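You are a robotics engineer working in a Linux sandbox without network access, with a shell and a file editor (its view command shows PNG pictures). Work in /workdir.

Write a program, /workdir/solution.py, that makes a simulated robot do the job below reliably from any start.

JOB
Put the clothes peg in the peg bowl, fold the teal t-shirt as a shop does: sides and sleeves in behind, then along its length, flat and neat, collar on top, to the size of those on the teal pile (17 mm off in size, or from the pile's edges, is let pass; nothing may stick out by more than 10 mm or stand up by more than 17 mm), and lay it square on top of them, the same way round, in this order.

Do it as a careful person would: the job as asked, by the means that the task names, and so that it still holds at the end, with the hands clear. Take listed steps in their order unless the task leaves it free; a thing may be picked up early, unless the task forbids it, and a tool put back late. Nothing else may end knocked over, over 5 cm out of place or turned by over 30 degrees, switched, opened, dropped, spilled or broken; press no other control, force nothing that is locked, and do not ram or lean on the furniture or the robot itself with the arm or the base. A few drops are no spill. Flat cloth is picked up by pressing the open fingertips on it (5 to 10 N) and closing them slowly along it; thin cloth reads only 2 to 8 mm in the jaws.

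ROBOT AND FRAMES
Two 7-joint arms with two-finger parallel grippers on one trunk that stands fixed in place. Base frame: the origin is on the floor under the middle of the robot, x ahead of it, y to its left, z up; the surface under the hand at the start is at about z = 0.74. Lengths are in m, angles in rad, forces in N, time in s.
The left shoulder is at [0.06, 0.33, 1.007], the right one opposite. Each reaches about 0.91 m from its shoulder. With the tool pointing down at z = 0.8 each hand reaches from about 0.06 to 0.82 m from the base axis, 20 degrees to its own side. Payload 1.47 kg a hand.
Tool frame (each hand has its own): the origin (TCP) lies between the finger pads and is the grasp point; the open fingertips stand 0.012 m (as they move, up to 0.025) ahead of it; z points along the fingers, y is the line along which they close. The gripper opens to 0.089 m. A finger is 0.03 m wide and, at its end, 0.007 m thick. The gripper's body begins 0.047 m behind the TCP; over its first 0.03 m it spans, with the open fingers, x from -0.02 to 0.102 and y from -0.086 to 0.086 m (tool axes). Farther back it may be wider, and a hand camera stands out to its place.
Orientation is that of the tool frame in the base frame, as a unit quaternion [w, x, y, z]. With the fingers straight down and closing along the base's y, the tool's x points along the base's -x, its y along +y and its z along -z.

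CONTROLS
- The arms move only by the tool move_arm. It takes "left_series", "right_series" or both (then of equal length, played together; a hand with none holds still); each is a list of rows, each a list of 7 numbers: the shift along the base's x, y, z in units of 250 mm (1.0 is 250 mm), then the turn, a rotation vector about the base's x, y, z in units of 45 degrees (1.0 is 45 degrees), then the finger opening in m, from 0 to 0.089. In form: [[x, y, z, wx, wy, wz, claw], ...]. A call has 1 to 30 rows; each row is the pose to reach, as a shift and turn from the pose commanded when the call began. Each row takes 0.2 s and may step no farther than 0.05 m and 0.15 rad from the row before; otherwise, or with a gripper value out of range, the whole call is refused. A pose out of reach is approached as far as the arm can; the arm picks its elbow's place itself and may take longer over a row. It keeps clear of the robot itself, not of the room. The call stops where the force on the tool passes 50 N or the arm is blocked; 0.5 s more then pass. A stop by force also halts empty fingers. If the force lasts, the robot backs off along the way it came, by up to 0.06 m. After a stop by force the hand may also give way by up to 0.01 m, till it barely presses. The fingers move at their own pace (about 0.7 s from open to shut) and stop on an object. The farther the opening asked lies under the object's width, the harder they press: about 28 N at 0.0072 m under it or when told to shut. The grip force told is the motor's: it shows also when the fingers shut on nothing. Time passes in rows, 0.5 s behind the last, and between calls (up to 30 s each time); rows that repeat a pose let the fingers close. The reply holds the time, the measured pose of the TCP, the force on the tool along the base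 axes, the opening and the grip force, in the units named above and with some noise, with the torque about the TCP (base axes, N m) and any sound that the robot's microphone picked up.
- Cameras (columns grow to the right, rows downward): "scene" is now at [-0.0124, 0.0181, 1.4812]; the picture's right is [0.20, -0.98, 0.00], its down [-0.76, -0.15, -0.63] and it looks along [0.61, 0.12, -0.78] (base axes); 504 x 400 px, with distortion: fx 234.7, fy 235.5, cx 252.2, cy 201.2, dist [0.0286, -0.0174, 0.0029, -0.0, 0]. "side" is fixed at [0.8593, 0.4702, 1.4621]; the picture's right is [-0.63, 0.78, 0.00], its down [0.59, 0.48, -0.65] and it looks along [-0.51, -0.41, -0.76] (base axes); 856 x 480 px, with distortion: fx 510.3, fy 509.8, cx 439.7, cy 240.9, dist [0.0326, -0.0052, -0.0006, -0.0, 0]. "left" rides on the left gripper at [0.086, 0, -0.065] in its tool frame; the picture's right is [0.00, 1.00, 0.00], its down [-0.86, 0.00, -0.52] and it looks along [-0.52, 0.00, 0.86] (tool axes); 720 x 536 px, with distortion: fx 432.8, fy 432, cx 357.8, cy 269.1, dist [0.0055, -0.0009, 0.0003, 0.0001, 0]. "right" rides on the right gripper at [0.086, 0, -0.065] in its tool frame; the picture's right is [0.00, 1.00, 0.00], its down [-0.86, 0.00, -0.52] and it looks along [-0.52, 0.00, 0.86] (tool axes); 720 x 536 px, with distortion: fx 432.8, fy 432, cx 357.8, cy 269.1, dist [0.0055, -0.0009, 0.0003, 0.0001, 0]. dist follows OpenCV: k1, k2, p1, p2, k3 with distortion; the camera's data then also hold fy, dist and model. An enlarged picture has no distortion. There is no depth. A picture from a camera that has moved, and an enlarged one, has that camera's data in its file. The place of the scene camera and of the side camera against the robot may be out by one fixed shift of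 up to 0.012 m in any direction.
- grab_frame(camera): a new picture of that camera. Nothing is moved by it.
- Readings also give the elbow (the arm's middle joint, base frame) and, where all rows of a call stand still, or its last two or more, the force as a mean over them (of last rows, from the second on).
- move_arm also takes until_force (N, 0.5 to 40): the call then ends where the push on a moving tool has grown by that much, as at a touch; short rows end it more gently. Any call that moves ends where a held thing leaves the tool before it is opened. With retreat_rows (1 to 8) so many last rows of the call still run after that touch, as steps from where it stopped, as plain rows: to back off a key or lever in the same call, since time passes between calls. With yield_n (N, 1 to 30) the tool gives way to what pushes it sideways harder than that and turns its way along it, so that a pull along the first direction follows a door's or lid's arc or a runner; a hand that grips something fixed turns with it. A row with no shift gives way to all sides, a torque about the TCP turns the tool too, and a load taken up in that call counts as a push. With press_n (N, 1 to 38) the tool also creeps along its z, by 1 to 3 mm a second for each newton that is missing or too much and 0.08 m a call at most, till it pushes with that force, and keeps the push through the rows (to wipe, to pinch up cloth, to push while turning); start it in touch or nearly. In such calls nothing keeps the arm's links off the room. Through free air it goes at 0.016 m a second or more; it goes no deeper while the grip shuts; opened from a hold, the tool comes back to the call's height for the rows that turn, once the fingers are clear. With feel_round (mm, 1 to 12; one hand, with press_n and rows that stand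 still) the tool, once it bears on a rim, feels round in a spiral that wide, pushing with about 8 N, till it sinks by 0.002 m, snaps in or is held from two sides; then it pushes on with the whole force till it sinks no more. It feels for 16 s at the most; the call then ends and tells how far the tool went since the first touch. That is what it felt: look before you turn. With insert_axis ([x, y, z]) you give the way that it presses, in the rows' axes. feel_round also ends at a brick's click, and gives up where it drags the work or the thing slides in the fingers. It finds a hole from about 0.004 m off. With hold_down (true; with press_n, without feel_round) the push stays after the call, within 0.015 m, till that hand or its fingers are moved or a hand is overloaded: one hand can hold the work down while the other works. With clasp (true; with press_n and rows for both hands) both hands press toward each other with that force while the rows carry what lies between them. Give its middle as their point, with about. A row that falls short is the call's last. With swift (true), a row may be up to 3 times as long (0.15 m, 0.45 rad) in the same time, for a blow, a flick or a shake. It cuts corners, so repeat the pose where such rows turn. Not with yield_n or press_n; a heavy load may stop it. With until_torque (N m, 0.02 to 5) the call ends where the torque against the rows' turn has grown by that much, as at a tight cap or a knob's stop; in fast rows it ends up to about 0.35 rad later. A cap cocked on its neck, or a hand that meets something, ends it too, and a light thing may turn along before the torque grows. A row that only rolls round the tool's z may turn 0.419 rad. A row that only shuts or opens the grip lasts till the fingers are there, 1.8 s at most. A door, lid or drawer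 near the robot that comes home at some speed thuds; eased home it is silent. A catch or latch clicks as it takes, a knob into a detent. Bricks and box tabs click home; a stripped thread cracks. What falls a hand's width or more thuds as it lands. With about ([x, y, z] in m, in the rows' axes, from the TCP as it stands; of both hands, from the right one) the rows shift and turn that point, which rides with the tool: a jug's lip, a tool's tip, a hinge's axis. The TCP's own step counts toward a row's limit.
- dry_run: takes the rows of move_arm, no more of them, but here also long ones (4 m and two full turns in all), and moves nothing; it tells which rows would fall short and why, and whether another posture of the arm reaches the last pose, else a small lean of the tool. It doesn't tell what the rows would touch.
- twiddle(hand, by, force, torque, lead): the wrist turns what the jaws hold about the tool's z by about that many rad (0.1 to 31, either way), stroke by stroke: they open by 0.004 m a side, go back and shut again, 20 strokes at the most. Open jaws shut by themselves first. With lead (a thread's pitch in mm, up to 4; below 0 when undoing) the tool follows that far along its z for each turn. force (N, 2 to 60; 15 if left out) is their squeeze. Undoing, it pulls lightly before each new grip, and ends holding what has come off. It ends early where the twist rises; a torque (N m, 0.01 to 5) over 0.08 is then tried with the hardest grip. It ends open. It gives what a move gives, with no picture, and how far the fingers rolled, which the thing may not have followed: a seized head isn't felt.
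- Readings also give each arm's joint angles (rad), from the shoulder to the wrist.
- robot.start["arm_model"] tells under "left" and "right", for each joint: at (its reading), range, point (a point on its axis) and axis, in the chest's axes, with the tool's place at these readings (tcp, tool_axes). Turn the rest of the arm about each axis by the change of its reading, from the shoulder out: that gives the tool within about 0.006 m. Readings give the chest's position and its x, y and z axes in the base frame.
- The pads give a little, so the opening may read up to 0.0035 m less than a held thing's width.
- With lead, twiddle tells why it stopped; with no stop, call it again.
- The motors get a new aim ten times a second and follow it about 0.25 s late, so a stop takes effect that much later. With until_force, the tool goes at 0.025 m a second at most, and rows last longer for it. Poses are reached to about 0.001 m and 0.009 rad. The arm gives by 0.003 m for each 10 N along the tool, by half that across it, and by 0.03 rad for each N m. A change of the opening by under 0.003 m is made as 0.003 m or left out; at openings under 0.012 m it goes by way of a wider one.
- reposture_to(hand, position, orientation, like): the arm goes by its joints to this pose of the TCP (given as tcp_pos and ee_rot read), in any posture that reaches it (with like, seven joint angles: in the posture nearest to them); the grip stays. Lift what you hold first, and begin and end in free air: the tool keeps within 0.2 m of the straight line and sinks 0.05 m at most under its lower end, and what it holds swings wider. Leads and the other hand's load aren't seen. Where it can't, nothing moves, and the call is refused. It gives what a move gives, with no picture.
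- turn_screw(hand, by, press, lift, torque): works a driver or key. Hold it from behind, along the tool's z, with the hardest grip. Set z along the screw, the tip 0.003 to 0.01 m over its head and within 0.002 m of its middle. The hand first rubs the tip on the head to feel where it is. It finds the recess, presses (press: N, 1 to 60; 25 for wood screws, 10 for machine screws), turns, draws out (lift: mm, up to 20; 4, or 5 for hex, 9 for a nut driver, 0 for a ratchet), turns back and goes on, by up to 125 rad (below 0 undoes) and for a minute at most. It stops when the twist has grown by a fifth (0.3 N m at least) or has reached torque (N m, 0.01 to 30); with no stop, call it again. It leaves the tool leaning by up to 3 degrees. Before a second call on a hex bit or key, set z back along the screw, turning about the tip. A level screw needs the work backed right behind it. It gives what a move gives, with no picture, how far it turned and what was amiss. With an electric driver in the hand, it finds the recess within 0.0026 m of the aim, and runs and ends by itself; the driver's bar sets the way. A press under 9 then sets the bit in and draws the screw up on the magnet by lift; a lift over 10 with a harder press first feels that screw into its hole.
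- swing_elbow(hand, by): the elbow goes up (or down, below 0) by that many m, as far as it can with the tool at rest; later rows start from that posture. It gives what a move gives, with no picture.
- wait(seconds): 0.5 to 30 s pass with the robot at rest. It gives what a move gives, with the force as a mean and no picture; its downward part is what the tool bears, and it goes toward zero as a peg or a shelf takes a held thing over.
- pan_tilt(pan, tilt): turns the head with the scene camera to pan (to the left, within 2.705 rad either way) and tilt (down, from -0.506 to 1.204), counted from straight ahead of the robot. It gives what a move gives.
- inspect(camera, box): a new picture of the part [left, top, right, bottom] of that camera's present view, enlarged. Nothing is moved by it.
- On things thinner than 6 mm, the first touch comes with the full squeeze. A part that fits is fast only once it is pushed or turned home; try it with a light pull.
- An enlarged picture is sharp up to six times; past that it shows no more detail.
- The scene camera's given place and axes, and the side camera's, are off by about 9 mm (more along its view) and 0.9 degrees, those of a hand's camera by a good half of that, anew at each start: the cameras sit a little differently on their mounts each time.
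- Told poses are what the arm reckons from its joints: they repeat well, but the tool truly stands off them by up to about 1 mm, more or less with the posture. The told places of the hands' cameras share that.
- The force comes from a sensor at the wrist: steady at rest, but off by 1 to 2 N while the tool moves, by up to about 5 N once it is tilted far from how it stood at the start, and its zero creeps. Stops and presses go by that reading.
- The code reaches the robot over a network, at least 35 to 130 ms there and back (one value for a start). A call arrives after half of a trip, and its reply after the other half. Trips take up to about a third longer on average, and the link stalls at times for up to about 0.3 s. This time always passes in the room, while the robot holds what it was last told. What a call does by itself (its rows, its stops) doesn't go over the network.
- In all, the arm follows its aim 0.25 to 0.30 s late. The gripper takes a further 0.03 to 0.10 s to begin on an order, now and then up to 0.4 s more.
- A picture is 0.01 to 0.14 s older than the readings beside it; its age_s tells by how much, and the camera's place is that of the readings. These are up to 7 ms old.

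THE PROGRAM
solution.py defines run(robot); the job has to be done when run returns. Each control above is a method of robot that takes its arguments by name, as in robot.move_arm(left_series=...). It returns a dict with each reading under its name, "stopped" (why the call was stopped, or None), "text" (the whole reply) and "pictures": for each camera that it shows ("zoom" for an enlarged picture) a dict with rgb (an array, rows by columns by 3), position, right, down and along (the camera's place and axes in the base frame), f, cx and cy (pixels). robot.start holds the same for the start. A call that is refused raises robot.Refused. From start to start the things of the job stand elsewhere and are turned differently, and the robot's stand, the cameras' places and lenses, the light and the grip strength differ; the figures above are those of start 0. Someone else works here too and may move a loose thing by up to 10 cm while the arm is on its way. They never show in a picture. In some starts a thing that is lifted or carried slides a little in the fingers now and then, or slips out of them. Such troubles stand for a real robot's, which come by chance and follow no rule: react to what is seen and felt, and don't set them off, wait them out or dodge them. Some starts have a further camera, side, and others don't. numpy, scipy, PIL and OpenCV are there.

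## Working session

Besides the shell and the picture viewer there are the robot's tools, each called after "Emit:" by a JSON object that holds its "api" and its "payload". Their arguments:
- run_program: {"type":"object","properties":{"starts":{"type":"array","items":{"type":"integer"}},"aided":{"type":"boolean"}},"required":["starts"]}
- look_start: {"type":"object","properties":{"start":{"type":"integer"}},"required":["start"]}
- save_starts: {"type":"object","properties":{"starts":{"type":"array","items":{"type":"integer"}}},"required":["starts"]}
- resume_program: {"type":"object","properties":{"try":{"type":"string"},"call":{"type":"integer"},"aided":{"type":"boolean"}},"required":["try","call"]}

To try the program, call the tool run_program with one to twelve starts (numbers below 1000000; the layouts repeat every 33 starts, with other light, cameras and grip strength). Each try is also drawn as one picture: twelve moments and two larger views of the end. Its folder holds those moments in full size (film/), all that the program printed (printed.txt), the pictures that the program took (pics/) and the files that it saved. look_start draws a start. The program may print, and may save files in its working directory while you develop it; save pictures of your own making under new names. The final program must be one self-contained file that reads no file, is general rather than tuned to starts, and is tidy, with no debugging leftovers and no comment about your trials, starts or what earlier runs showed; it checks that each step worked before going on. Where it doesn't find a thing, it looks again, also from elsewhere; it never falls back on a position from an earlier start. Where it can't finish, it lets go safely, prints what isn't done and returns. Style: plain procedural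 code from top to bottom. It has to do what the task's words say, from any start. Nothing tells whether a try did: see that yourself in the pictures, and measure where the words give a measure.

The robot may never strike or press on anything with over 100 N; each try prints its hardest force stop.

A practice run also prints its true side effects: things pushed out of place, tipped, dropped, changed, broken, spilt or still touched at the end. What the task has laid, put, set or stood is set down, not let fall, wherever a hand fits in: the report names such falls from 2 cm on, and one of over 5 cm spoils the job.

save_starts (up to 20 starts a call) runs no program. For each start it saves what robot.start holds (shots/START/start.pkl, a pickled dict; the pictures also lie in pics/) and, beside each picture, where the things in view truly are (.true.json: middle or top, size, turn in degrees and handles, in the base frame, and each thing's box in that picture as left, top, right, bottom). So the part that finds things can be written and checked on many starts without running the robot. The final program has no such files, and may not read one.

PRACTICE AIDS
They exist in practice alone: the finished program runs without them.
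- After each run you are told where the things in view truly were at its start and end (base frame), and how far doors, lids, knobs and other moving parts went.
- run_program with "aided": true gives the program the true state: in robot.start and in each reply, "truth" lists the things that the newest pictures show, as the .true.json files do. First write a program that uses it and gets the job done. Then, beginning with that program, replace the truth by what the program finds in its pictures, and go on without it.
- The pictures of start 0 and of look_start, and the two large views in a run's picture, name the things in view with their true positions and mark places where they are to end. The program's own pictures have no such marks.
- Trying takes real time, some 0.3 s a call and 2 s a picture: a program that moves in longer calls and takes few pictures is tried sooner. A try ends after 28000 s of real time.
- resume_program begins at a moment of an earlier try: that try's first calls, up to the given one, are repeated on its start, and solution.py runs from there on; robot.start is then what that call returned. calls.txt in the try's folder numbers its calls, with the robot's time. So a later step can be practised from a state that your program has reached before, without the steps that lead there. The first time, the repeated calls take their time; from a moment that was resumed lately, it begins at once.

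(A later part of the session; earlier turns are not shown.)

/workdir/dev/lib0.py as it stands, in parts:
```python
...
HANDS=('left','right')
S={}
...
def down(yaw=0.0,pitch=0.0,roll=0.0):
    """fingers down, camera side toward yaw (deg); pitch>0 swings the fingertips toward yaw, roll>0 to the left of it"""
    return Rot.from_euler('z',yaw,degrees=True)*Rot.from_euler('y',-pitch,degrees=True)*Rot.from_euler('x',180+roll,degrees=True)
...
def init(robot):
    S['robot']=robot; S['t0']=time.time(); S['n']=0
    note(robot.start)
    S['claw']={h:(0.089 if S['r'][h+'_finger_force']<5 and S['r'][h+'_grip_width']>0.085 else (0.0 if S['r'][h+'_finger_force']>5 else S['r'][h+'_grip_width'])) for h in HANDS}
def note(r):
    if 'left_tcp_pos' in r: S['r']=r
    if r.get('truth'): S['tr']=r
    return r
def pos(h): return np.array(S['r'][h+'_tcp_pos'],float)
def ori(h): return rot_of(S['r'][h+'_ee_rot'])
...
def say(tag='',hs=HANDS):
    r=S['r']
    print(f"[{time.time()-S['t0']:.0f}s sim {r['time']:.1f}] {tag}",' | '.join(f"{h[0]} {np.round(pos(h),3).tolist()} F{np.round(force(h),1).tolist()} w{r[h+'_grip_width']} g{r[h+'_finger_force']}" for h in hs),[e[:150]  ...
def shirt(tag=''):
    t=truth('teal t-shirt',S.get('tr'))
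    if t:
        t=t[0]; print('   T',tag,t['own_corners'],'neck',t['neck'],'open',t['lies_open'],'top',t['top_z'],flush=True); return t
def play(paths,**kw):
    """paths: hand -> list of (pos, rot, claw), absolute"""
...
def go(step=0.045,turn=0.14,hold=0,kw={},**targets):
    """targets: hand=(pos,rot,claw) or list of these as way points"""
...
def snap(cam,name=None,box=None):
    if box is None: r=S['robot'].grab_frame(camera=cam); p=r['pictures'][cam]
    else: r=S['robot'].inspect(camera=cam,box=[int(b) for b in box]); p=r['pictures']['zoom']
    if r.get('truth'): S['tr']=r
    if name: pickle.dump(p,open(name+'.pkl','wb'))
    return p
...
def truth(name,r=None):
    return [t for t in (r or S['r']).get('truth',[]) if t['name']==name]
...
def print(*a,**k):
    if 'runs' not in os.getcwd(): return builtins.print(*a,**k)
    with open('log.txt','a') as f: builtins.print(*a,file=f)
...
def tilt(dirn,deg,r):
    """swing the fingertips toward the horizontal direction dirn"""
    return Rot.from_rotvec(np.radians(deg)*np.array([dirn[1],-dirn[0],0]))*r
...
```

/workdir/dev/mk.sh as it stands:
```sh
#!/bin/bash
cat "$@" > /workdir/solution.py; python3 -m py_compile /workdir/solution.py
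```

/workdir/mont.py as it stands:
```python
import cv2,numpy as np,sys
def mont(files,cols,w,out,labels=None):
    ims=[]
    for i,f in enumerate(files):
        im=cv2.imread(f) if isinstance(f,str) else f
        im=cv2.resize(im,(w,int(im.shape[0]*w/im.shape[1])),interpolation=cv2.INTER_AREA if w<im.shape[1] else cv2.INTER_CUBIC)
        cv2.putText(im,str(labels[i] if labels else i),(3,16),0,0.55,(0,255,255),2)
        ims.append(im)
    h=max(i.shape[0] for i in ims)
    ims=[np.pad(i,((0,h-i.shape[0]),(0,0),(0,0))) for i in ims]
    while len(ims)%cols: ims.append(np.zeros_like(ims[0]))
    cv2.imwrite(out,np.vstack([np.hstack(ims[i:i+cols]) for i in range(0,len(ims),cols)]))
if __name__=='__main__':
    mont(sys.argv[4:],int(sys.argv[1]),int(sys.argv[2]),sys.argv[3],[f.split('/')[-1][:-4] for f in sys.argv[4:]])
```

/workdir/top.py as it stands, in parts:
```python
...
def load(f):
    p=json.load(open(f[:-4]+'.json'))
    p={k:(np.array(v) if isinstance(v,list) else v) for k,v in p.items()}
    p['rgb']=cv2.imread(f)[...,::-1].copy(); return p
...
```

View /workdir/v/a.png

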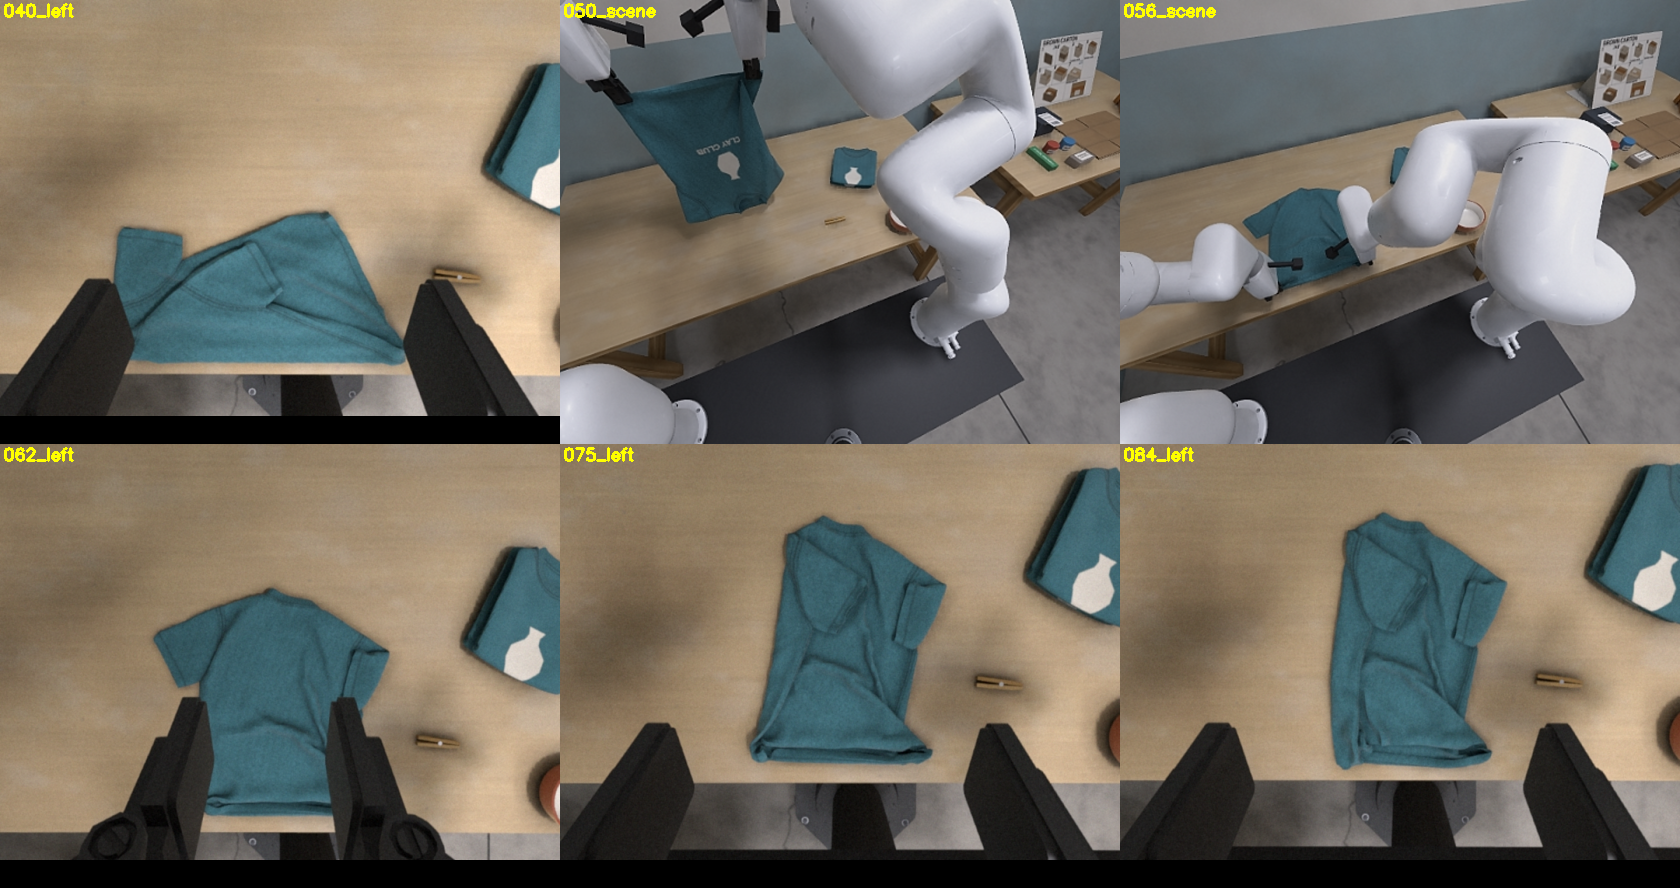

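View /workdir/v/lay.png

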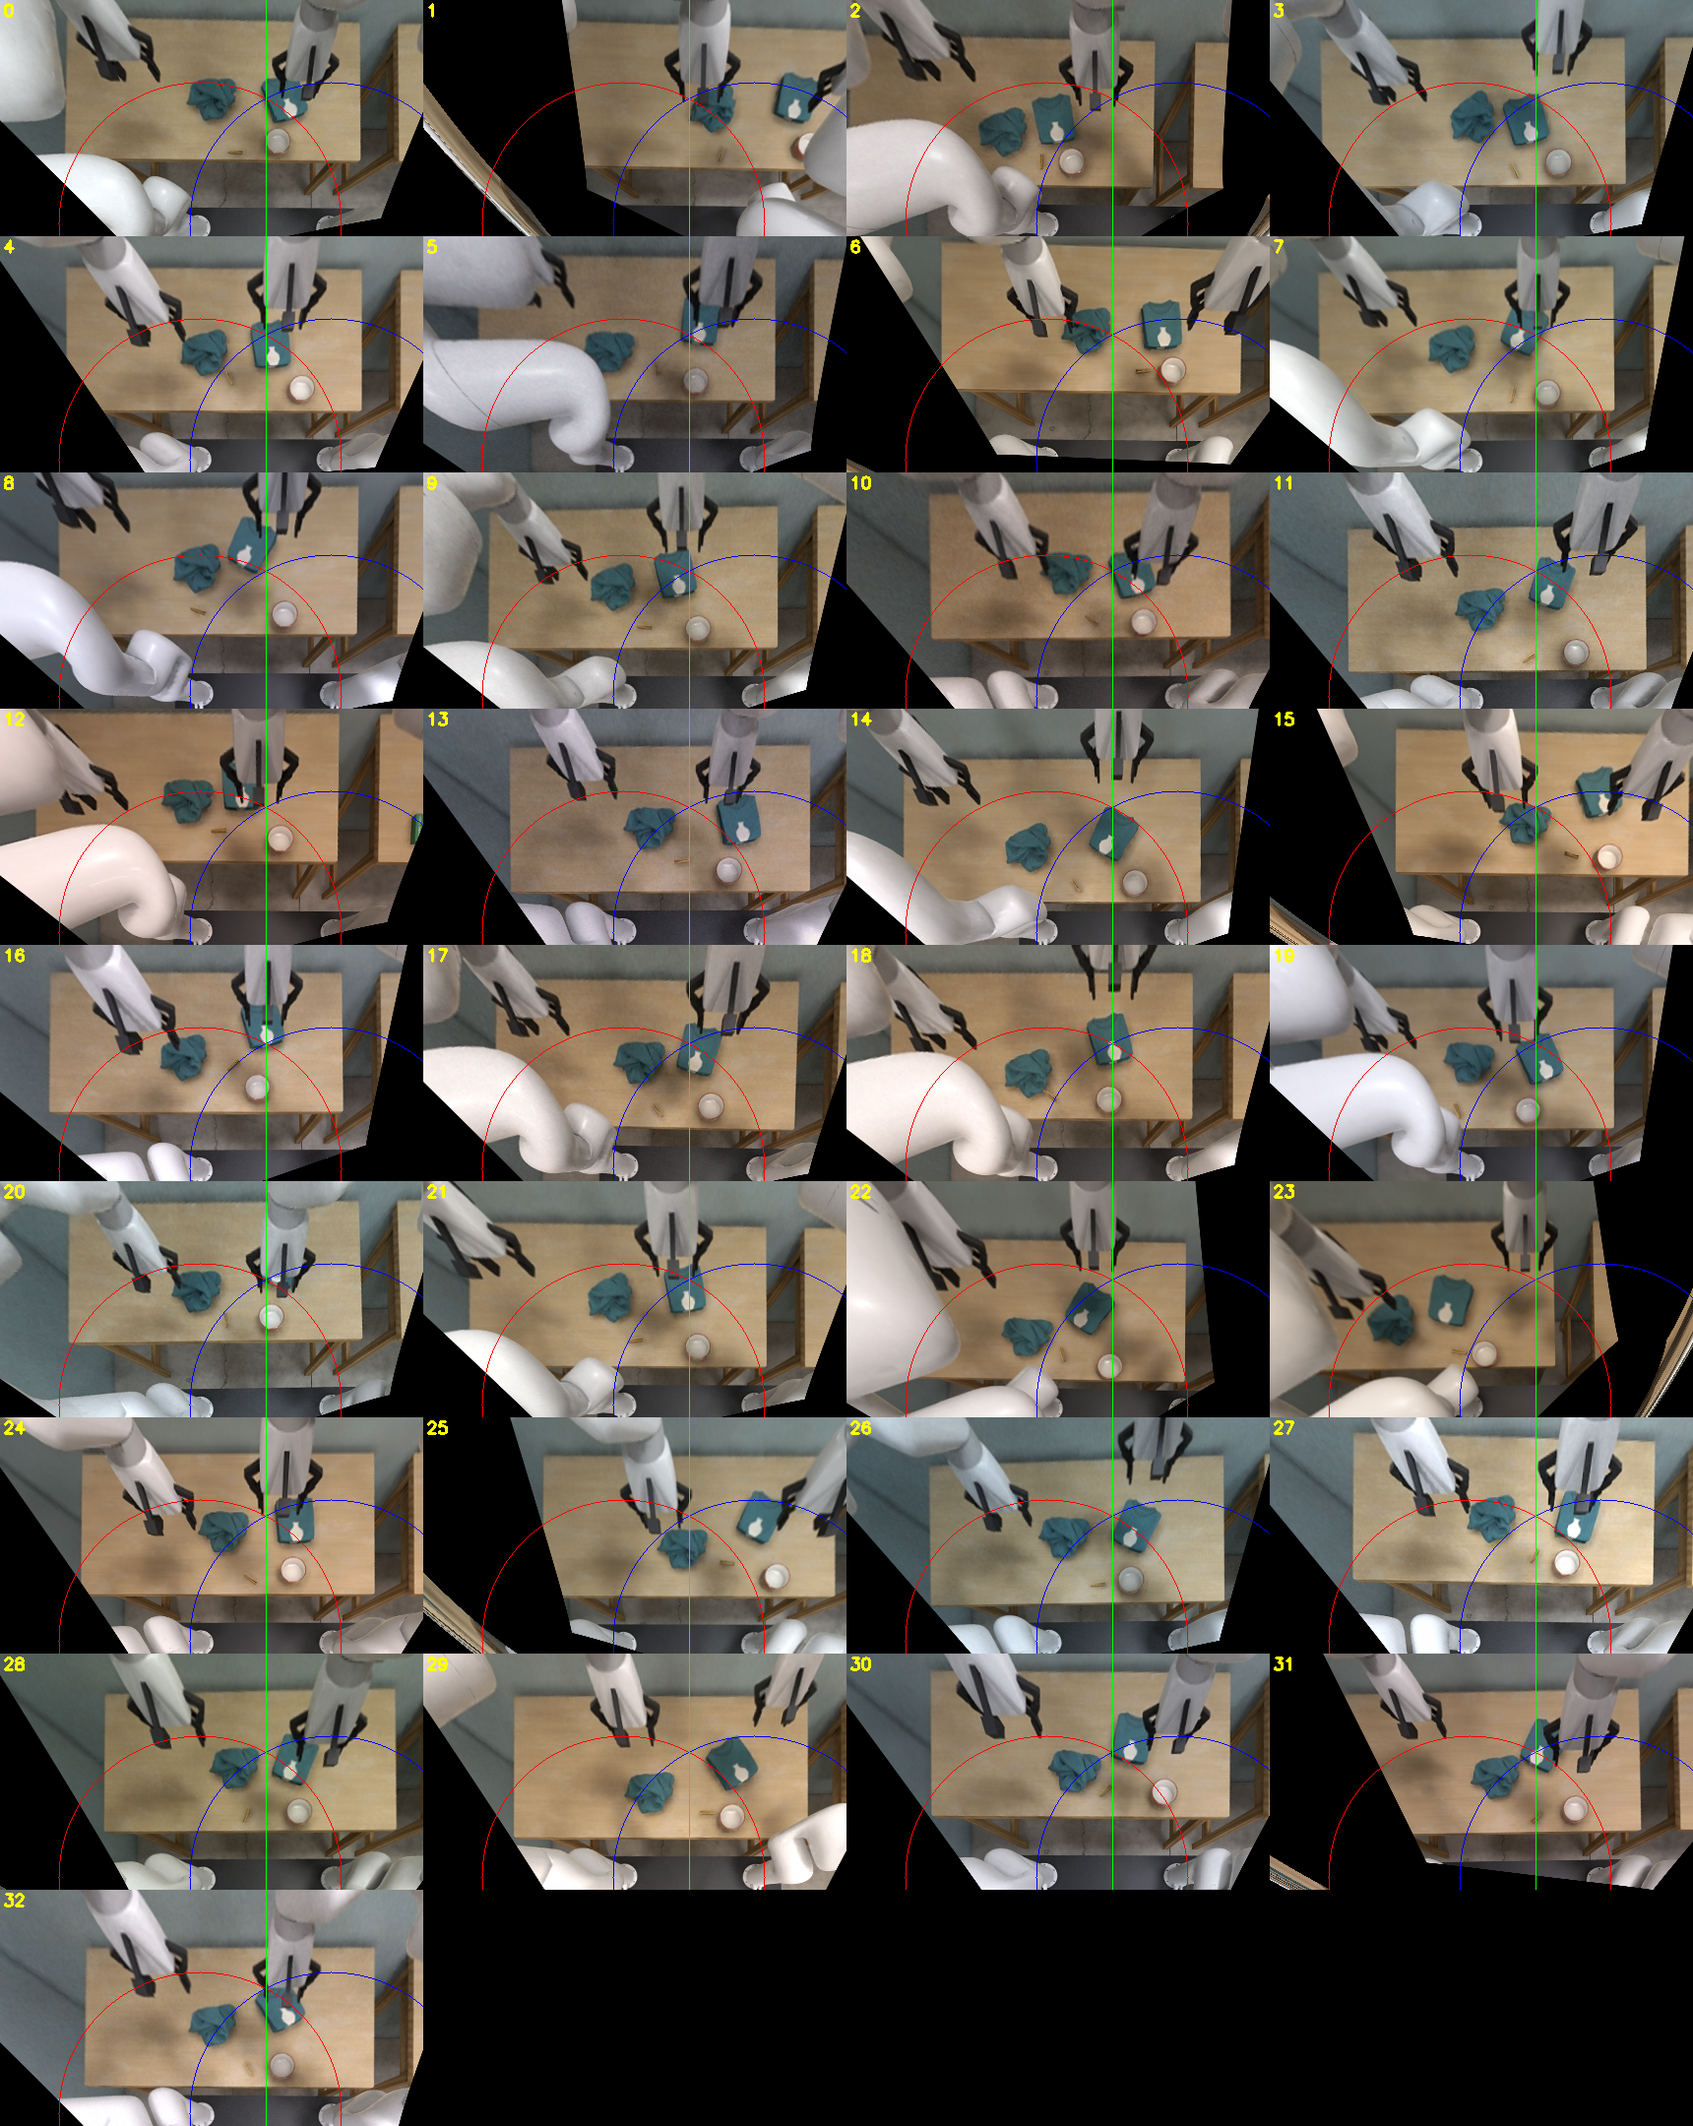

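```bash
cd /workdir; cat runs/013_start58/log.txt | cut -c1-220 | tail -22; cat >> dev/lib0.py <<'E'
RUN=int(re.findall(r'runs/(\d+)_',os.getcwd())[0]) if 'runs/' in os.getcwd() else 0
E
cat > dev/e6.py <<'E'
def run(robot):
    init(robot); say('start'); V=RUN-15
    yl,yr=pos('left')[1],pos('right')[1]
    def both(pts,**kw):
        return play({h:[(np.array([x,y,z]),ori(h),0) for x,z in pts] for h,y in (('left',yl),('right',yr))},**kw)
    go(left=([0.42,yl,1.22],down(0,0)*Rot.from_euler('z',-90,degrees=True) if 0 else ori('left')),right=([0.42,yr,1.22],ori('right'))); say('back'); snap('side'); shirt()
    note(robot.wait(seconds=1)); 
    seqs=[[(0.52,1.22),(0.66,1.22),(0.68,1.18),(0.64,1.05),(0.60,0.95)],
          [(0.54,1.22),(0.68,1.21),(0.66,1.09),(0.62,0.96)],
          [(0.34,1.22),(0.34,1.22),(0.48,1.22),(0.62,1.22),(0.68,1.18),(0.64,1.05),(0.60,0.95)]]
    both(seqs[V%3],swift=True); say('swung'); snap('side'); snap('scene'); shirt()
E
dev/mk.sh dev/lib0.py dev/e6.py
```

```text
[0s sim 48.7] start l [0.55, 0.1, 1.2] F[-0.8, -1.2, -0.2] w0.0884 g0.0 | r [0.4, -0.3, 1.0] F[-0.2, 0.2, -0.5] w0.0396 g0.1 ['taken']
[3s sim 53.7] near l [0.564, 0.021, 0.778] F[0.1, -0.3, 0.4] w0.04 g0.1 | r [0.358, -0.097, 0.778] F[-0.1, 0.2, -0.3] w0.0396 g0.0 
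[8s sim 55.2] touch l [0.564, 0.021, 0.767] F[0.4, 0.3, 1.1] w0.04 g0.1 ["stopped in row 2 (left hand): the force on the tool changed by as much as was asked; the commanded pose now lies on the row's line, as far along a
[13s sim 56.6] touch r [0.359, -0.097, 0.768] F[0.1, -0.5, 1.9] w0.0392 g0.1 ["stopped in row 2 (right hand): the force on the tool changed by as much as was asked; the commanded pose now lies on the row's line, as far a
[35s sim 62.2] pinch l [0.564, 0.021, 0.767] F[-0.3, 0.6, 5.1] w0.004 g8.2 | r [0.358, -0.096, 0.768] F[-0.9, 1.6, 5.2] w0.0036 g28.3 
[53s sim 65.7] up l [0.6, 0.2, 1.216] F[-0.2, -0.4, -0.6] w0.0036 g7.7 | r [0.6, -0.06, 1.218] F[-0.3, 0.2, -0.8] w0.0036 g27.9 
   T  [[0.614, -0.084, 1.201], [0.606, 0.202, 1.191], [0.611, 0.228, 0.851], [0.613, -0.011, 0.892]] neck [0.602, 0.064, 0.793] open 0.15 top 1.209
[56s sim 66.5] str l [0.599, 0.21, 1.216] F[-0.4, -1.2, -0.1] w0.0036 g7.0 | r [0.599, -0.061, 1.218] F[-0.6, 1.2, -0.6] w0.0036 g28.1 
[59s sim 67.3] str l [0.6, 0.22, 1.216] F[-0.1, -2.1, -0.6] w0.004 g7.6 | r [0.599, -0.06, 1.218] F[-0.3, 2.0, -0.8] w0.0036 g28.2 
   T  [[0.614, -0.084, 1.201], [0.606, 0.221, 1.19], [0.607, 0.25, 0.851], [0.615, -0.03, 0.892]] neck [0.601, 0.072, 0.795] open 0.14 top 1.208
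[83s sim 73.2] laid l [0.36, 0.216, 0.775] F[0.0, -2.0, 0.1] w0.0036 g7.6 | r [0.361, -0.061, 0.776] F[0.3, 1.9, 1.2] w0.0036 g27.4 
[92s sim 75.6] off l [0.349, 0.226, 0.856] F[-0.1, 0.5, -0.3] w0.0396 g0.0 | r [0.35, -0.071, 0.855] F[-0.6, -0.1, 0.1] w0.0396 g0.1 
   T  [[0.373, -0.085, 0.758], [0.367, 0.205, 0.751], [0.671, 0.302, 0.747], [0.64, -0.06, 0.754]] neck [0.735, 0.061, 0.747] open 0.79 top 0.767
```

Emit:
{"api": "resume_program", "payload": {"try": "runs/013_start58", "call": 42, "aided": true}}

```text
start 58: the program ran to its end; ended at 73 s after 6 calls; force stops 0; side effects: smock is still touched; picture: runs/015_start58/film.png
truly, at the start (base frame, m): clothes peg middle [0.476, -0.195, 0.746], turned -96.0 degrees; peg bowl middle [0.387, -0.428, 0.763], turned 103.0 degrees; teal t-shirt middle [0.549, 0.022, 0.766], its own corners (two of the hem, then the upper outer ends) [[0.564, 0.011, 0.741], [0.546, 0.075, 0.741], [0.534, 0.116, 0.745], [0.594, -0.066, 0.741]], the middle of its top edge [0.577, 0.133, 0.741], 24% lying open
truly, at the end (base frame, m): clothes peg middle [0.476, -0.195, 0.746], turned -96.0 degrees; peg bowl middle [0.387, -0.428, 0.763], turned 103.0 degrees; teal t-shirt middle [0.665, 0.087, 1.002], its own corners (two of the hem, then the upper outer ends) [[0.667, -0.083, 1.202], [0.658, 0.221, 1.193], [0.692, 0.243, 0.856], [0.688, -0.027, 0.894]], the middle of its top edge [0.682, 0.075, 0.798], 13% lying open
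```

Emit:
{"api": "resume_program", "payload": {"try": "runs/013_start58", "call": 42, "aided": true}}

```text
start 58: the program ran to its end; ended at 73 s after 6 calls; force stops 0; side effects: smock is still touched; picture: runs/016_start58/film.png
truly, at the start (base frame, m): clothes peg middle [0.476, -0.195, 0.746], turned -96.0 degrees; peg bowl middle [0.387, -0.428, 0.763], turned 103.0 degrees; teal t-shirt middle [0.549, 0.022, 0.766], its own corners (two of the hem, then the upper outer ends) [[0.564, 0.011, 0.741], [0.546, 0.075, 0.741], [0.534, 0.116, 0.745], [0.594, -0.066, 0.741]], the middle of its top edge [0.577, 0.133, 0.741], 24% lying open
truly, at the end (base frame, m): clothes peg middle [0.476, -0.195, 0.746], turned -96.0 degrees; peg bowl middle [0.387, -0.428, 0.763], turned 103.0 degrees; teal t-shirt middle [0.672, 0.087, 0.994], its own corners (two of the hem, then the upper outer ends) [[0.676, -0.084, 1.194], [0.665, 0.221, 1.186], [0.692, 0.241, 0.848], [0.704, -0.028, 0.888]], the middle of its top edge [0.684, 0.075, 0.79], 12% lying open
```

```bash
cd /workdir; for r in runs/015* runs/016*; do stat -c '%y %n' $r/log.txt; cut -c1-250 $r/log.txt; done
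```

```text
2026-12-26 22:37:45.994745658 +0000 runs/015_start58/log.txt
[0s sim 67.4] start l [0.6, 0.22, 1.216] F[-0.1, -2.1, -0.5] w0.004 g7.4 | r [0.599, -0.06, 1.218] F[-0.5, 2.0, -0.9] w0.0036 g27.8 ['taken']
[5s sim 68.9] back l [0.42, 0.22, 1.219] F[0.6, -2.4, -1.7] w0.004 g7.6 | r [0.42, -0.061, 1.22] F[-0.5, 2.2, -0.8] w0.0036 g28.5 
   T  [[0.435, -0.084, 1.204], [0.427, 0.221, 1.195], [0.376, 0.235, 0.857], [0.389, -0.03, 0.896]] neck [0.347, 0.074, 0.805] open 0.26 top 1.213
[18s sim 72.7] swung l [0.651, 0.22, 1.221] F[-0.6, -1.8, 0.3] w0.004 g7.8 | r [0.651, -0.059, 1.221] F[-1.0, 2.0, -0.4] w0.0036 g28.1 ['left hand out of reach, approached as far as the arm can: row 2 (row 2: the arm is stretched; short by 0.008 m an
   T  [[0.667, -0.083, 1.202], [0.658, 0.221, 1.193], [0.69, 0.243, 0.856], [0.685, -0.028, 0.893]] neck [0.683, 0.075, 0.797] open 0.12 top 1.211
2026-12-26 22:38:31.318747315 +0000 runs/016_start58/log.txt
[0s sim 67.4] start l [0.6, 0.22, 1.216] F[-0.1, -2.1, -0.5] w0.004 g7.4 | r [0.599, -0.06, 1.218] F[-0.5, 2.0, -0.9] w0.0036 g27.8 ['taken']
[4s sim 68.9] back l [0.42, 0.22, 1.219] F[0.6, -2.4, -1.7] w0.004 g7.6 | r [0.42, -0.061, 1.22] F[-0.5, 2.2, -0.8] w0.0036 g28.5 
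   T  [[0.435, -0.084, 1.204], [0.427, 0.221, 1.195], [0.376, 0.235, 0.857], [0.389, -0.03, 0.896]] neck [0.347, 0.074, 0.805] open 0.26 top 1.213
[17s sim 73.0] swung l [0.66, 0.219, 1.211] F[-0.4, -2.1, -0.7] w0.004 g7.6 | r [0.661, -0.06, 1.211] F[0.3, 1.8, -1.1] w0.0036 g27.6 ['left hand out of reach, approached as far as the arm can: row 2 (row 2: the arm is stretched; short by 0.021 m and
   T  [[0.676, -0.084, 1.194], [0.665, 0.22, 1.186], [0.696, 0.241, 0.848], [0.703, -0.028, 0.887]] neck [0.687, 0.075, 0.79] open 0.12 top 1.204
```

```bash
cd /workdir; cat > dev/e6.py <<'E'
def run(robot):
    init(robot); say('start'); V=RUN-17
    yl,yr=pos('left')[1],pos('right')[1]
    R={h:ori(h) for h in HANDS}
    def both(pts,**kw):
        return play({h:[(np.array([x,y,z]),tilt([1,0,0],t,R[h]),0) for x,z,t in pts] for h,y in (('left',yl),('right',yr))},**kw)
    go(left=([0.40,yl,1.22],tilt([1,0,0],30,R['left'])),right=([0.40,yr,1.22],tilt([1,0,0],30,R['right'])),step=0.03); say('back')
    note(robot.wait(seconds=1.5)); snap('side'); shirt()
    seqs=[[(0.48,1.22,30),(0.60,1.22,35),(0.62,1.18,35),(0.60,1.05,35),(0.57,0.95,35)],
          [(0.50,1.22,30),(0.62,1.21,35),(0.61,1.09,35),(0.58,0.96,35)],
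          [(0.34,1.22,30),(0.34,1.22,30),(0.46,1.22,30),(0.58,1.22,35),(0.62,1.18,35),(0.60,1.05,35),(0.57,0.95,35)]]
    both(seqs[V%3],swift=True); say('swung'); snap('side'); snap('scene'); shirt()
    go(**{h:[(np.array([x,y,z]),tilt([1,0,0],t,R[h]),0) for x,z,t in ((0.48,0.85,30),(0.40,0.79,30),(0.37,0.765,30))] for h,y in (('left',yl),('right',yr))}); say('laid'); snap('side'); shirt()
E
dev/mk.sh dev/lib0.py dev/e6.py
```

```text
(no output)
```

Emit:
{"api": "resume_program", "payload": {"try": "runs/013_start58", "call": 42, "aided": true}}

```text
start 58: the program ran to its end; ended at 78 s after 8 calls; force stops 0; side effects: smock is still touched; picture: runs/017_start58/film.png
truly, at the start (base frame, m): clothes peg middle [0.476, -0.195, 0.746], turned -96.0 degrees; peg bowl middle [0.387, -0.428, 0.763], turned 103.0 degrees; teal t-shirt middle [0.549, 0.022, 0.766], its own corners (two of the hem, then the upper outer ends) [[0.564, 0.011, 0.741], [0.546, 0.075, 0.741], [0.534, 0.116, 0.745], [0.594, -0.066, 0.741]], the middle of its top edge [0.577, 0.133, 0.741], 24% lying open
truly, at the end (base frame, m): clothes peg middle [0.476, -0.195, 0.746], turned -96.0 degrees; peg bowl middle [0.387, -0.428, 0.763], turned 103.0 degrees; teal t-shirt middle [0.566, 0.084, 0.749], its own corners (two of the hem, then the upper outer ends) [[0.392, -0.08, 0.758], [0.389, 0.221, 0.746], [0.717, 0.229, 0.758], [0.678, -0.034, 0.77]], the middle of its top edge [0.63, 0.081, 0.742], 65% lying open; folded teal t-shirt middle [0.695, -0.362, 0.771], turned -117.0 degrees; folded teal t-shirt middle [0.703, -0.358, 0.75], turned -119.0 degrees
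```

Emit:
{"api": "resume_program", "payload": {"try": "runs/013_start58", "call": 42, "aided": true}}

```text
start 58: the program ran to its end; ended at 78 s after 8 calls; force stops 0; side effects: smock is still touched; picture: runs/018_start58/film.png
truly, at the start (base frame, m): clothes peg middle [0.476, -0.195, 0.746], turned -96.0 degrees; peg bowl middle [0.387, -0.428, 0.763], turned 103.0 degrees; teal t-shirt middle [0.549, 0.022, 0.766], its own corners (two of the hem, then the upper outer ends) [[0.564, 0.011, 0.741], [0.546, 0.075, 0.741], [0.534, 0.116, 0.745], [0.594, -0.066, 0.741]], the middle of its top edge [0.577, 0.133, 0.741], 24% lying open
truly, at the end (base frame, m): clothes peg middle [0.476, -0.195, 0.746], turned -96.0 degrees; peg bowl middle [0.387, -0.428, 0.763], turned 103.0 degrees; teal t-shirt middle [0.558, 0.086, 0.749], its own corners (two of the hem, then the upper outer ends) [[0.392, -0.08, 0.758], [0.388, 0.222, 0.747], [0.7, 0.24, 0.741], [0.676, -0.036, 0.749]], the middle of its top edge [0.577, 0.078, 0.742], 61% lying open; folded teal t-shirt middle [0.695, -0.362, 0.771], turned -117.0 degrees; folded teal t-shirt middle [0.703, -0.358, 0.75], turned -119.0 degrees
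```

Emit:
{"api": "resume_program", "payload": {"try": "runs/013_start58", "call": 42, "aided": true}}

```text
start 58: the program ran to its end; ended at 78 s after 8 calls; force stops 0; side effects: smock is still touched; picture: runs/019_start58/film.png
truly, at the start (base frame, m): clothes peg middle [0.476, -0.195, 0.746], turned -96.0 degrees; peg bowl middle [0.387, -0.428, 0.763], turned 103.0 degrees; teal t-shirt middle [0.549, 0.022, 0.766], its own corners (two of the hem, then the upper outer ends) [[0.564, 0.011, 0.741], [0.546, 0.075, 0.741], [0.534, 0.116, 0.745], [0.594, -0.066, 0.741]], the middle of its top edge [0.577, 0.133, 0.741], 24% lying open
truly, at the end (base frame, m): clothes peg middle [0.476, -0.195, 0.746], turned -96.0 degrees; peg bowl middle [0.387, -0.428, 0.763], turned 103.0 degrees; teal t-shirt middle [0.586, 0.085, 0.753], its own corners (two of the hem, then the upper outer ends) [[0.422, -0.079, 0.783], [0.436, 0.221, 0.784], [0.726, 0.247, 0.741], [0.71, -0.027, 0.759]], the middle of its top edge [0.6, 0.072, 0.742], 58% lying open; folded teal t-shirt middle [0.695, -0.362, 0.771], turned -117.0 degrees; folded teal t-shirt middle [0.703, -0.358, 0.75], turned -119.0 degrees
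```

```bash
cd /workdir; for r in runs/017* runs/018* runs/019*; do cut -c1-250 $r/log.txt | tail -4; done; python3 mont.py 3 600 v/a.png $(for k in 2 3; do for r in runs/017* runs/018* runs/019*; do ls $r/pics/*side.png | tail -3 | sed -n ${k}p; done; done)
```

```text
[19s sim 73.8] swung l [0.57, 0.22, 0.95] F[-1.1, -2.9, -0.4] w0.0036 g7.3 | r [0.571, -0.06, 0.95] F[-0.6, 1.6, -0.9] w0.0036 g27.5 
   T  [[0.593, -0.08, 0.946], [0.591, 0.221, 0.933], [0.726, 0.253, 0.741], [0.713, -0.035, 0.759]] neck [0.631, 0.081, 0.742] open 0.32 top 0.948
[31s sim 77.5] laid l [0.37, 0.22, 0.766] F[-1.2, -3.3, 0.7] w0.004 g8.0 | r [0.37, -0.06, 0.765] F[-0.6, 1.0, -0.7] w0.0036 g27.6 
   T  [[0.392, -0.08, 0.758], [0.389, 0.221, 0.747], [0.717, 0.229, 0.758], [0.678, -0.034, 0.77]] neck [0.63, 0.081, 0.742] open 0.65 top 0.782
[19s sim 73.9] swung l [0.58, 0.22, 0.96] F[-1.7, -3.6, 0.0] w0.0036 g7.3 | r [0.58, -0.061, 0.959] F[-0.7, 1.0, -1.5] w0.0036 g27.5 
   T  [[0.602, -0.08, 0.955], [0.601, 0.222, 0.943], [0.7, 0.239, 0.741], [0.681, -0.038, 0.741]] neck [0.579, 0.079, 0.742] open 0.26 top 0.958
[32s sim 77.5] laid l [0.369, 0.22, 0.766] F[-1.2, -3.2, 0.6] w0.004 g8.0 | r [0.37, -0.06, 0.765] F[-0.3, 1.1, -0.6] w0.0036 g27.6 
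   T  [[0.392, -0.08, 0.758], [0.388, 0.222, 0.747], [0.7, 0.24, 0.741], [0.676, -0.036, 0.749]] neck [0.577, 0.078, 0.742] open 0.61 top 0.78
[23s sim 74.2] swung l [0.57, 0.219, 0.95] F[-1.3, -3.4, 0.0] w0.0036 g7.3 | r [0.57, -0.06, 0.95] F[-0.8, 1.1, -1.0] w0.0036 g27.5 
   T  [[0.592, -0.079, 0.945], [0.591, 0.221, 0.933], [0.73, 0.249, 0.741], [0.726, -0.027, 0.755]] neck [0.601, 0.072, 0.742] open 0.31 top 0.948
[37s sim 77.9] laid l [0.416, 0.221, 0.803] F[-1.2, -3.1, -0.1] w0.0036 g7.8 | r [0.4, -0.06, 0.79] F[-0.5, 1.2, -0.6] w0.0036 g27.6 ["left hand out of reach, approached as far as the arm can: row 6 (row 6: the arm would meet the robot's body; short 
   T  [[0.422, -0.079, 0.783], [0.436, 0.221, 0.784], [0.726, 0.247, 0.741], [0.71, -0.027, 0.759]] neck [0.6, 0.072, 0.742] open 0.58 top 0.798
```

View /workdir/v/a.png

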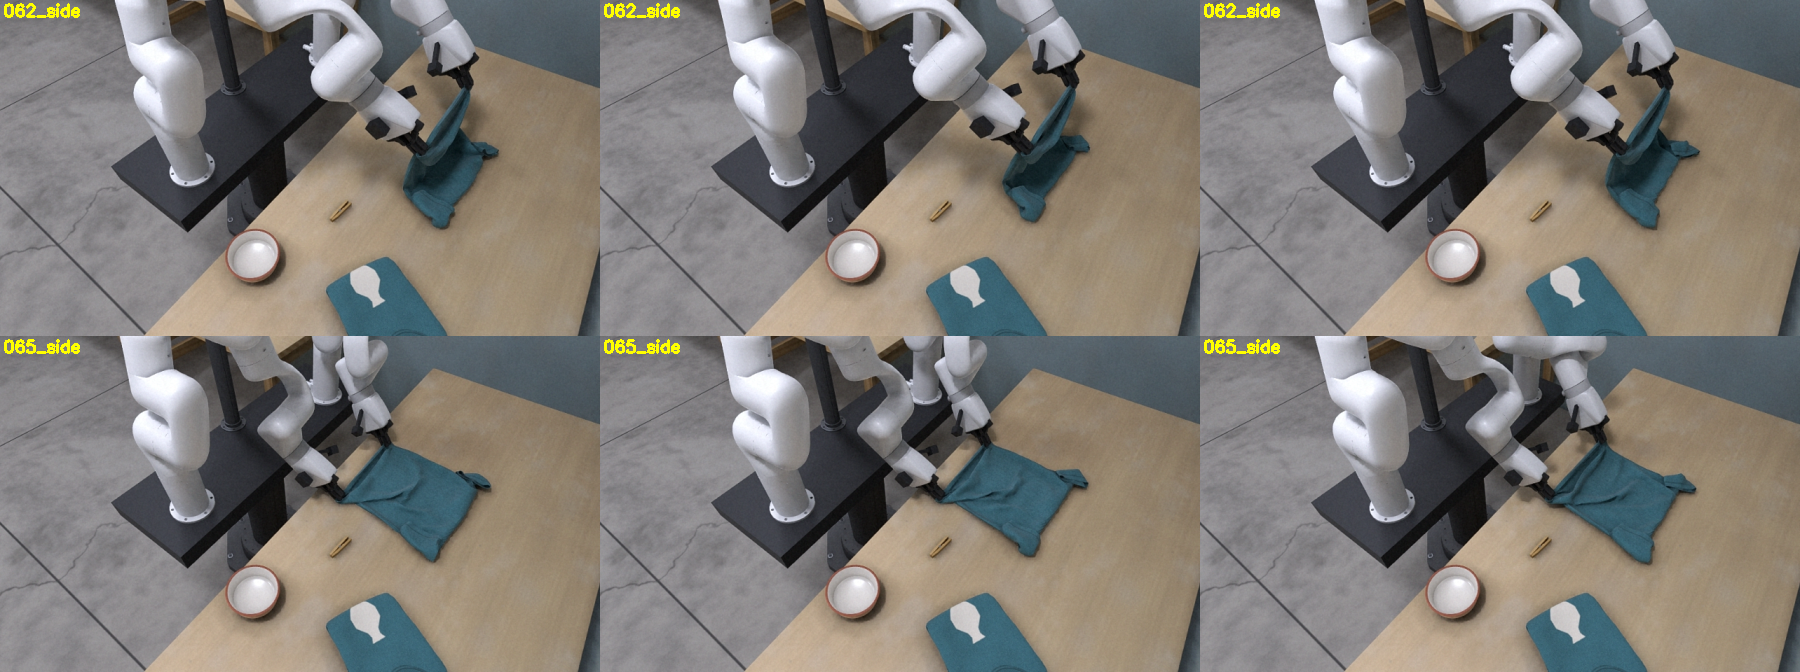

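```bash
cd /workdir; cat > dev/e6.py <<'E'
def run(robot):
    init(robot); say('start'); V=RUN-20
    yl,yr=pos('left')[1],pos('right')[1]
    R={h:ori(h) for h in HANDS}
    def both(pts,**kw):
        return play({h:[(np.array([x,y,z]),R[h],0) for x,z in pts] for h,y in (('left',yl),('right',yr))},**kw)
    for seq in ([(0.50,1.22),(0.62,1.22)],[(0.51,1.22),(0.40,1.22)]):
        t0=S['r']['time']
        both(seq,swift=True); say('swung')
        for i in range(12):
            r=robot.grab_frame(camera='scene'); t=truth('teal t-shirt',r)
            if t: print(round(r['time']-t0,2) if 'time' in r else r['text'][:80],t[0]['neck'],t[0]['own_corners'][1:])
        note(robot.wait(seconds=1))
E
dev/mk.sh dev/lib0.py dev/e6.py; tail -9 runs/017_start58/calls.txt
```

```text
42 67.4 s grab_frame
43 69.5 s move_arm
44 71.6 s wait
45 71.7 s grab_frame
46 73.8 s move_arm
47 73.9 s grab_frame
48 74.0 s grab_frame
49 77.5 s move_arm
50 77.6 s grab_frame
```

Emit:
{"api": "resume_program", "payload": {"try": "runs/017_start58", "call": 45, "aided": true}}

```text
start 58: the program ran to its end; ended at 80 s after 28 calls; force stops 0; side effects: smock is still touched; picture: runs/020_start58/film.png
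truly, at the start (base frame, m): clothes peg middle [0.476, -0.195, 0.746], turned -96.0 degrees; peg bowl middle [0.387, -0.428, 0.763], turned 103.0 degrees; teal t-shirt middle [0.549, 0.022, 0.766], its own corners (two of the hem, then the upper outer ends) [[0.564, 0.011, 0.741], [0.546, 0.075, 0.741], [0.534, 0.116, 0.745], [0.594, -0.066, 0.741]], the middle of its top edge [0.577, 0.133, 0.741], 24% lying open
truly, at the end (base frame, m): clothes peg middle [0.476, -0.195, 0.746], turned -96.0 degrees; peg bowl middle [0.387, -0.428, 0.763], turned 103.0 degrees; teal t-shirt middle [0.408, 0.088, 1.006], its own corners (two of the hem, then the upper outer ends) [[0.423, -0.08, 1.212], [0.419, 0.221, 1.201], [0.408, 0.247, 0.86], [0.422, -0.037, 0.893]], the middle of its top edge [0.4, 0.079, 0.801], 17% lying open
```

```bash
cd /workdir; cut -c1-200 runs/020*/log.txt
```

```text
[0s sim 71.7] start l [0.4, 0.22, 1.22] F[-1.1, -3.4, 0.0] w0.0036 g7.2 | r [0.4, -0.06, 1.22] F[-0.5, 1.8, -0.8] w0.0036 g27.8 ['taken']
[5s sim 73.2] swung l [0.62, 0.22, 1.22] F[-1.6, -3.8, 0.1] w0.0036 g8.0 | r [0.62, -0.06, 1.22] F[-0.7, 1.5, -1.1] w0.0036 g27.5 
taken [0.658, 0.077, 0.802] [[0.639, 0.222, 1.201], [0.654, 0.246, 0.86], [0.676, -0.04, 0.898]]
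taken [0.623, 0.077, 0.8] [[0.639, 0.222, 1.201], [0.632, 0.244, 0.86], [0.653, -0.041, 0.895]]
taken [0.593, 0.079, 0.802] [[0.639, 0.222, 1.201], [0.613, 0.242, 0.86], [0.628, -0.039, 0.894]]
taken [0.574, 0.079, 0.804] [[0.639, 0.222, 1.201], [0.599, 0.237, 0.861], [0.607, -0.036, 0.894]]
taken [0.572, 0.079, 0.805] [[0.639, 0.222, 1.201], [0.593, 0.235, 0.862], [0.593, -0.035, 0.895]]
taken [0.58, 0.079, 0.804] [[0.639, 0.222, 1.201], [0.598, 0.238, 0.861], [0.594, -0.037, 0.895]]
taken [0.593, 0.078, 0.802] [[0.638, 0.222, 1.201], [0.61, 0.242, 0.86], [0.602, -0.041, 0.894]]
taken [0.612, 0.078, 0.801] [[0.638, 0.222, 1.201], [0.628, 0.245, 0.86], [0.617, -0.045, 0.893]]
taken [0.631, 0.078, 0.801] [[0.638, 0.222, 1.201], [0.644, 0.245, 0.86], [0.633, -0.047, 0.893]]
taken [0.654, 0.077, 0.802] [[0.638, 0.222, 1.201], [0.663, 0.244, 0.861], [0.652, -0.046, 0.894]]
taken [0.679, 0.077, 0.804] [[0.639, 0.222, 1.202], [0.688, 0.244, 0.864], [0.679, -0.039, 0.898]]
taken [0.675, 0.077, 0.804] [[0.639, 0.222, 1.202], [0.684, 0.243, 0.863], [0.679, -0.036, 0.898]]
[20s sim 77.1] swung l [0.4, 0.22, 1.218] F[-0.6, -3.1, -1.7] w0.0036 g7.3 | r [0.402, -0.062, 1.22] F[-0.3, 1.4, -0.8] w0.0036 g27.5 
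taken [0.315, 0.076, 0.82] [[0.417, 0.22, 1.205], [0.349, 0.244, 0.868], [0.359, -0.044, 0.901]]
taken [0.279, 0.084, 0.83] [[0.418, 0.221, 1.203], [0.334, 0.238, 0.872], [0.347, -0.051, 0.899]]
taken [0.294, 0.082, 0.821] [[0.419, 0.221, 1.201], [0.341, 0.24, 0.867], [0.358, -0.046, 0.898]]
taken [0.334, 0.08, 0.809] [[0.419, 0.221, 1.202], [0.361, 0.237, 0.865], [0.37, -0.038, 0.897]]
taken [0.356, 0.08, 0.804] [[0.419, 0.221, 1.202], [0.384, 0.232, 0.862], [0.38, -0.031, 0.895]]
taken [0.386, 0.08, 0.801] [[0.419, 0.221, 1.202], [0.412, 0.228, 0.859], [0.397, -0.026, 0.893]]
taken [0.428, 0.079, 0.802] [[0.419, 0.221, 1.202], [0.447, 0.229, 0.861], [0.427, -0.029, 0.894]]
taken [0.455, 0.077, 0.803] [[0.419, 0.221, 1.202], [0.468, 0.232, 0.864], [0.453, -0.035, 0.896]]
taken [0.475, 0.078, 0.806] [[0.419, 0.221, 1.202], [0.482, 0.239, 0.866], [0.472, -0.04, 0.9]]
taken [0.487, 0.078, 0.808] [[0.419, 0.221, 1.202], [0.492, 0.248, 0.87], [0.486, -0.044, 0.904]]
taken [0.485, 0.077, 0.808] [[0.419, 0.221, 1.202], [0.49, 0.252, 0.869], [0.487, -0.044, 0.904]]
taken [0.472, 0.077, 0.806] [[0.419, 0.221, 1.202], [0.476, 0.253, 0.866], [0.477, -0.042, 0.901]]
```

```bash
cd /workdir
python3 - <<'E'
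import pickle,numpy as np
d=pickle.load(open('shots/0/start.pkl','rb'))
print(d.keys())
m=d['arm_model']['left']
print(type(m), m.keys() if isinstance(m,dict) else '')
for k,v in m.items():
    if isinstance(v,list) and isinstance(v[0],dict):
        for j in v: print(j)
    else: print(k,v)
print({k:v for k,v in d['pictures']['left'].items() if k!='rgb'})
import cv2; print(cv2.__version__, hasattr(cv2,'SIFT_create'))
E
sed -n 1,30p runs/019_start58/log.txt | tail -2 | cut -c1-600
```

```text
dict_keys(['stopped', 'text', 'time', 'left_tcp_pos', 'left_ee_rot', 'left_contact_force', 'left_torque', 'left_grip_width', 'left_finger_force', 'left_joint angles', 'left_elbow', 'right_tcp_pos', 'right_ee_rot', 'right_contact_force', 'right_torque', 'right_grip_width', 'right_finger_force', 'right_joint angles', 'right_elbow', 'chest position', 'chest axes', 'head pan, tilt', 'pictures', 'arm_model'])
<class 'dict'> dict_keys(['at', 'range', 'point', 'axis', 'slides', 'tcp', 'tool_axes'])
at [-1.07861, -0.38101, 0.83497, 1.98322, 0.28257, 1.42733, 2.81783]
range [[-3.05433, 3.05433], [-2.02458, 2.05949], [-3.05433, 3.05433], [-0.05236, 3.15905], [-3.05433, 3.05433], [-1.65806, 3.10669], [-3.05433, 3.05433]]
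point [[0.06, 0.33, 0.0], [0.06, 0.33, 0.0], [0.0085, 0.234, 0.272], [0.0583, 0.2444, 0.2851], [0.3967, 0.3347, 0.3096], [0.3967, 0.3347, 0.3096], [0.4688, 0.3588, 0.2126]]
axis [[0.0, 0.0, -1.0], [-0.8813, 0.4725, 0.0], [0.1757, 0.3277, -0.9283], [-0.2664, 0.9236, 0.2756], [-0.9387, -0.3136, 0.1435], [-0.3169, 0.9485, -0.0003], [0.0004, 0.0004, 1.0]]
slides [False, False, False, False, False, False, False]
tcp [0.4687, 0.3587, 0.0628]
tool_axes [[-1.0, 0.0014, 0.0004], [0.0014, 1.0, -0.0004], [-0.0004, -0.0004, -1.0]]
{'position': array([0.3826, 0.3588, 1.134 ]), 'right': array([-3.e-04,  1.e+00, -3.e-04]), 'down': array([8.555e-01, 4.000e-04, 5.178e-01]), 'along': array([ 5.178e-01, -2.000e-04, -8.555e-01]), 'f': 432.8, 'cx': 357.8, 'cy': 269.1, 'fy': 432.0, 'dist': array([ 0.0055, -0.0009,  0.0003,  0.0001,  0.    ]), 'model': 'radial', 'age_s': 0.023}
4.12.0 True
[37s sim 77.9] laid l [0.416, 0.221, 0.803] F[-1.2, -3.1, -0.1] w0.0036 g7.8 | r [0.4, -0.06, 0.79] F[-0.5, 1.2, -0.6] w0.0036 g27.6 ["left hand out of reach, approached as far as the arm can: row 6 (row 6: the arm would meet the robot's body; short by 0.021 m and 0.0 rad)"]
   T  [[0.422, -0.079, 0.783], [0.436, 0.221, 0.784], [0.726, 0.247, 0.741], [0.71, -0.027, 0.759]] neck [0.6, 0.072, 0.742] open 0.58 top 0.798
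```

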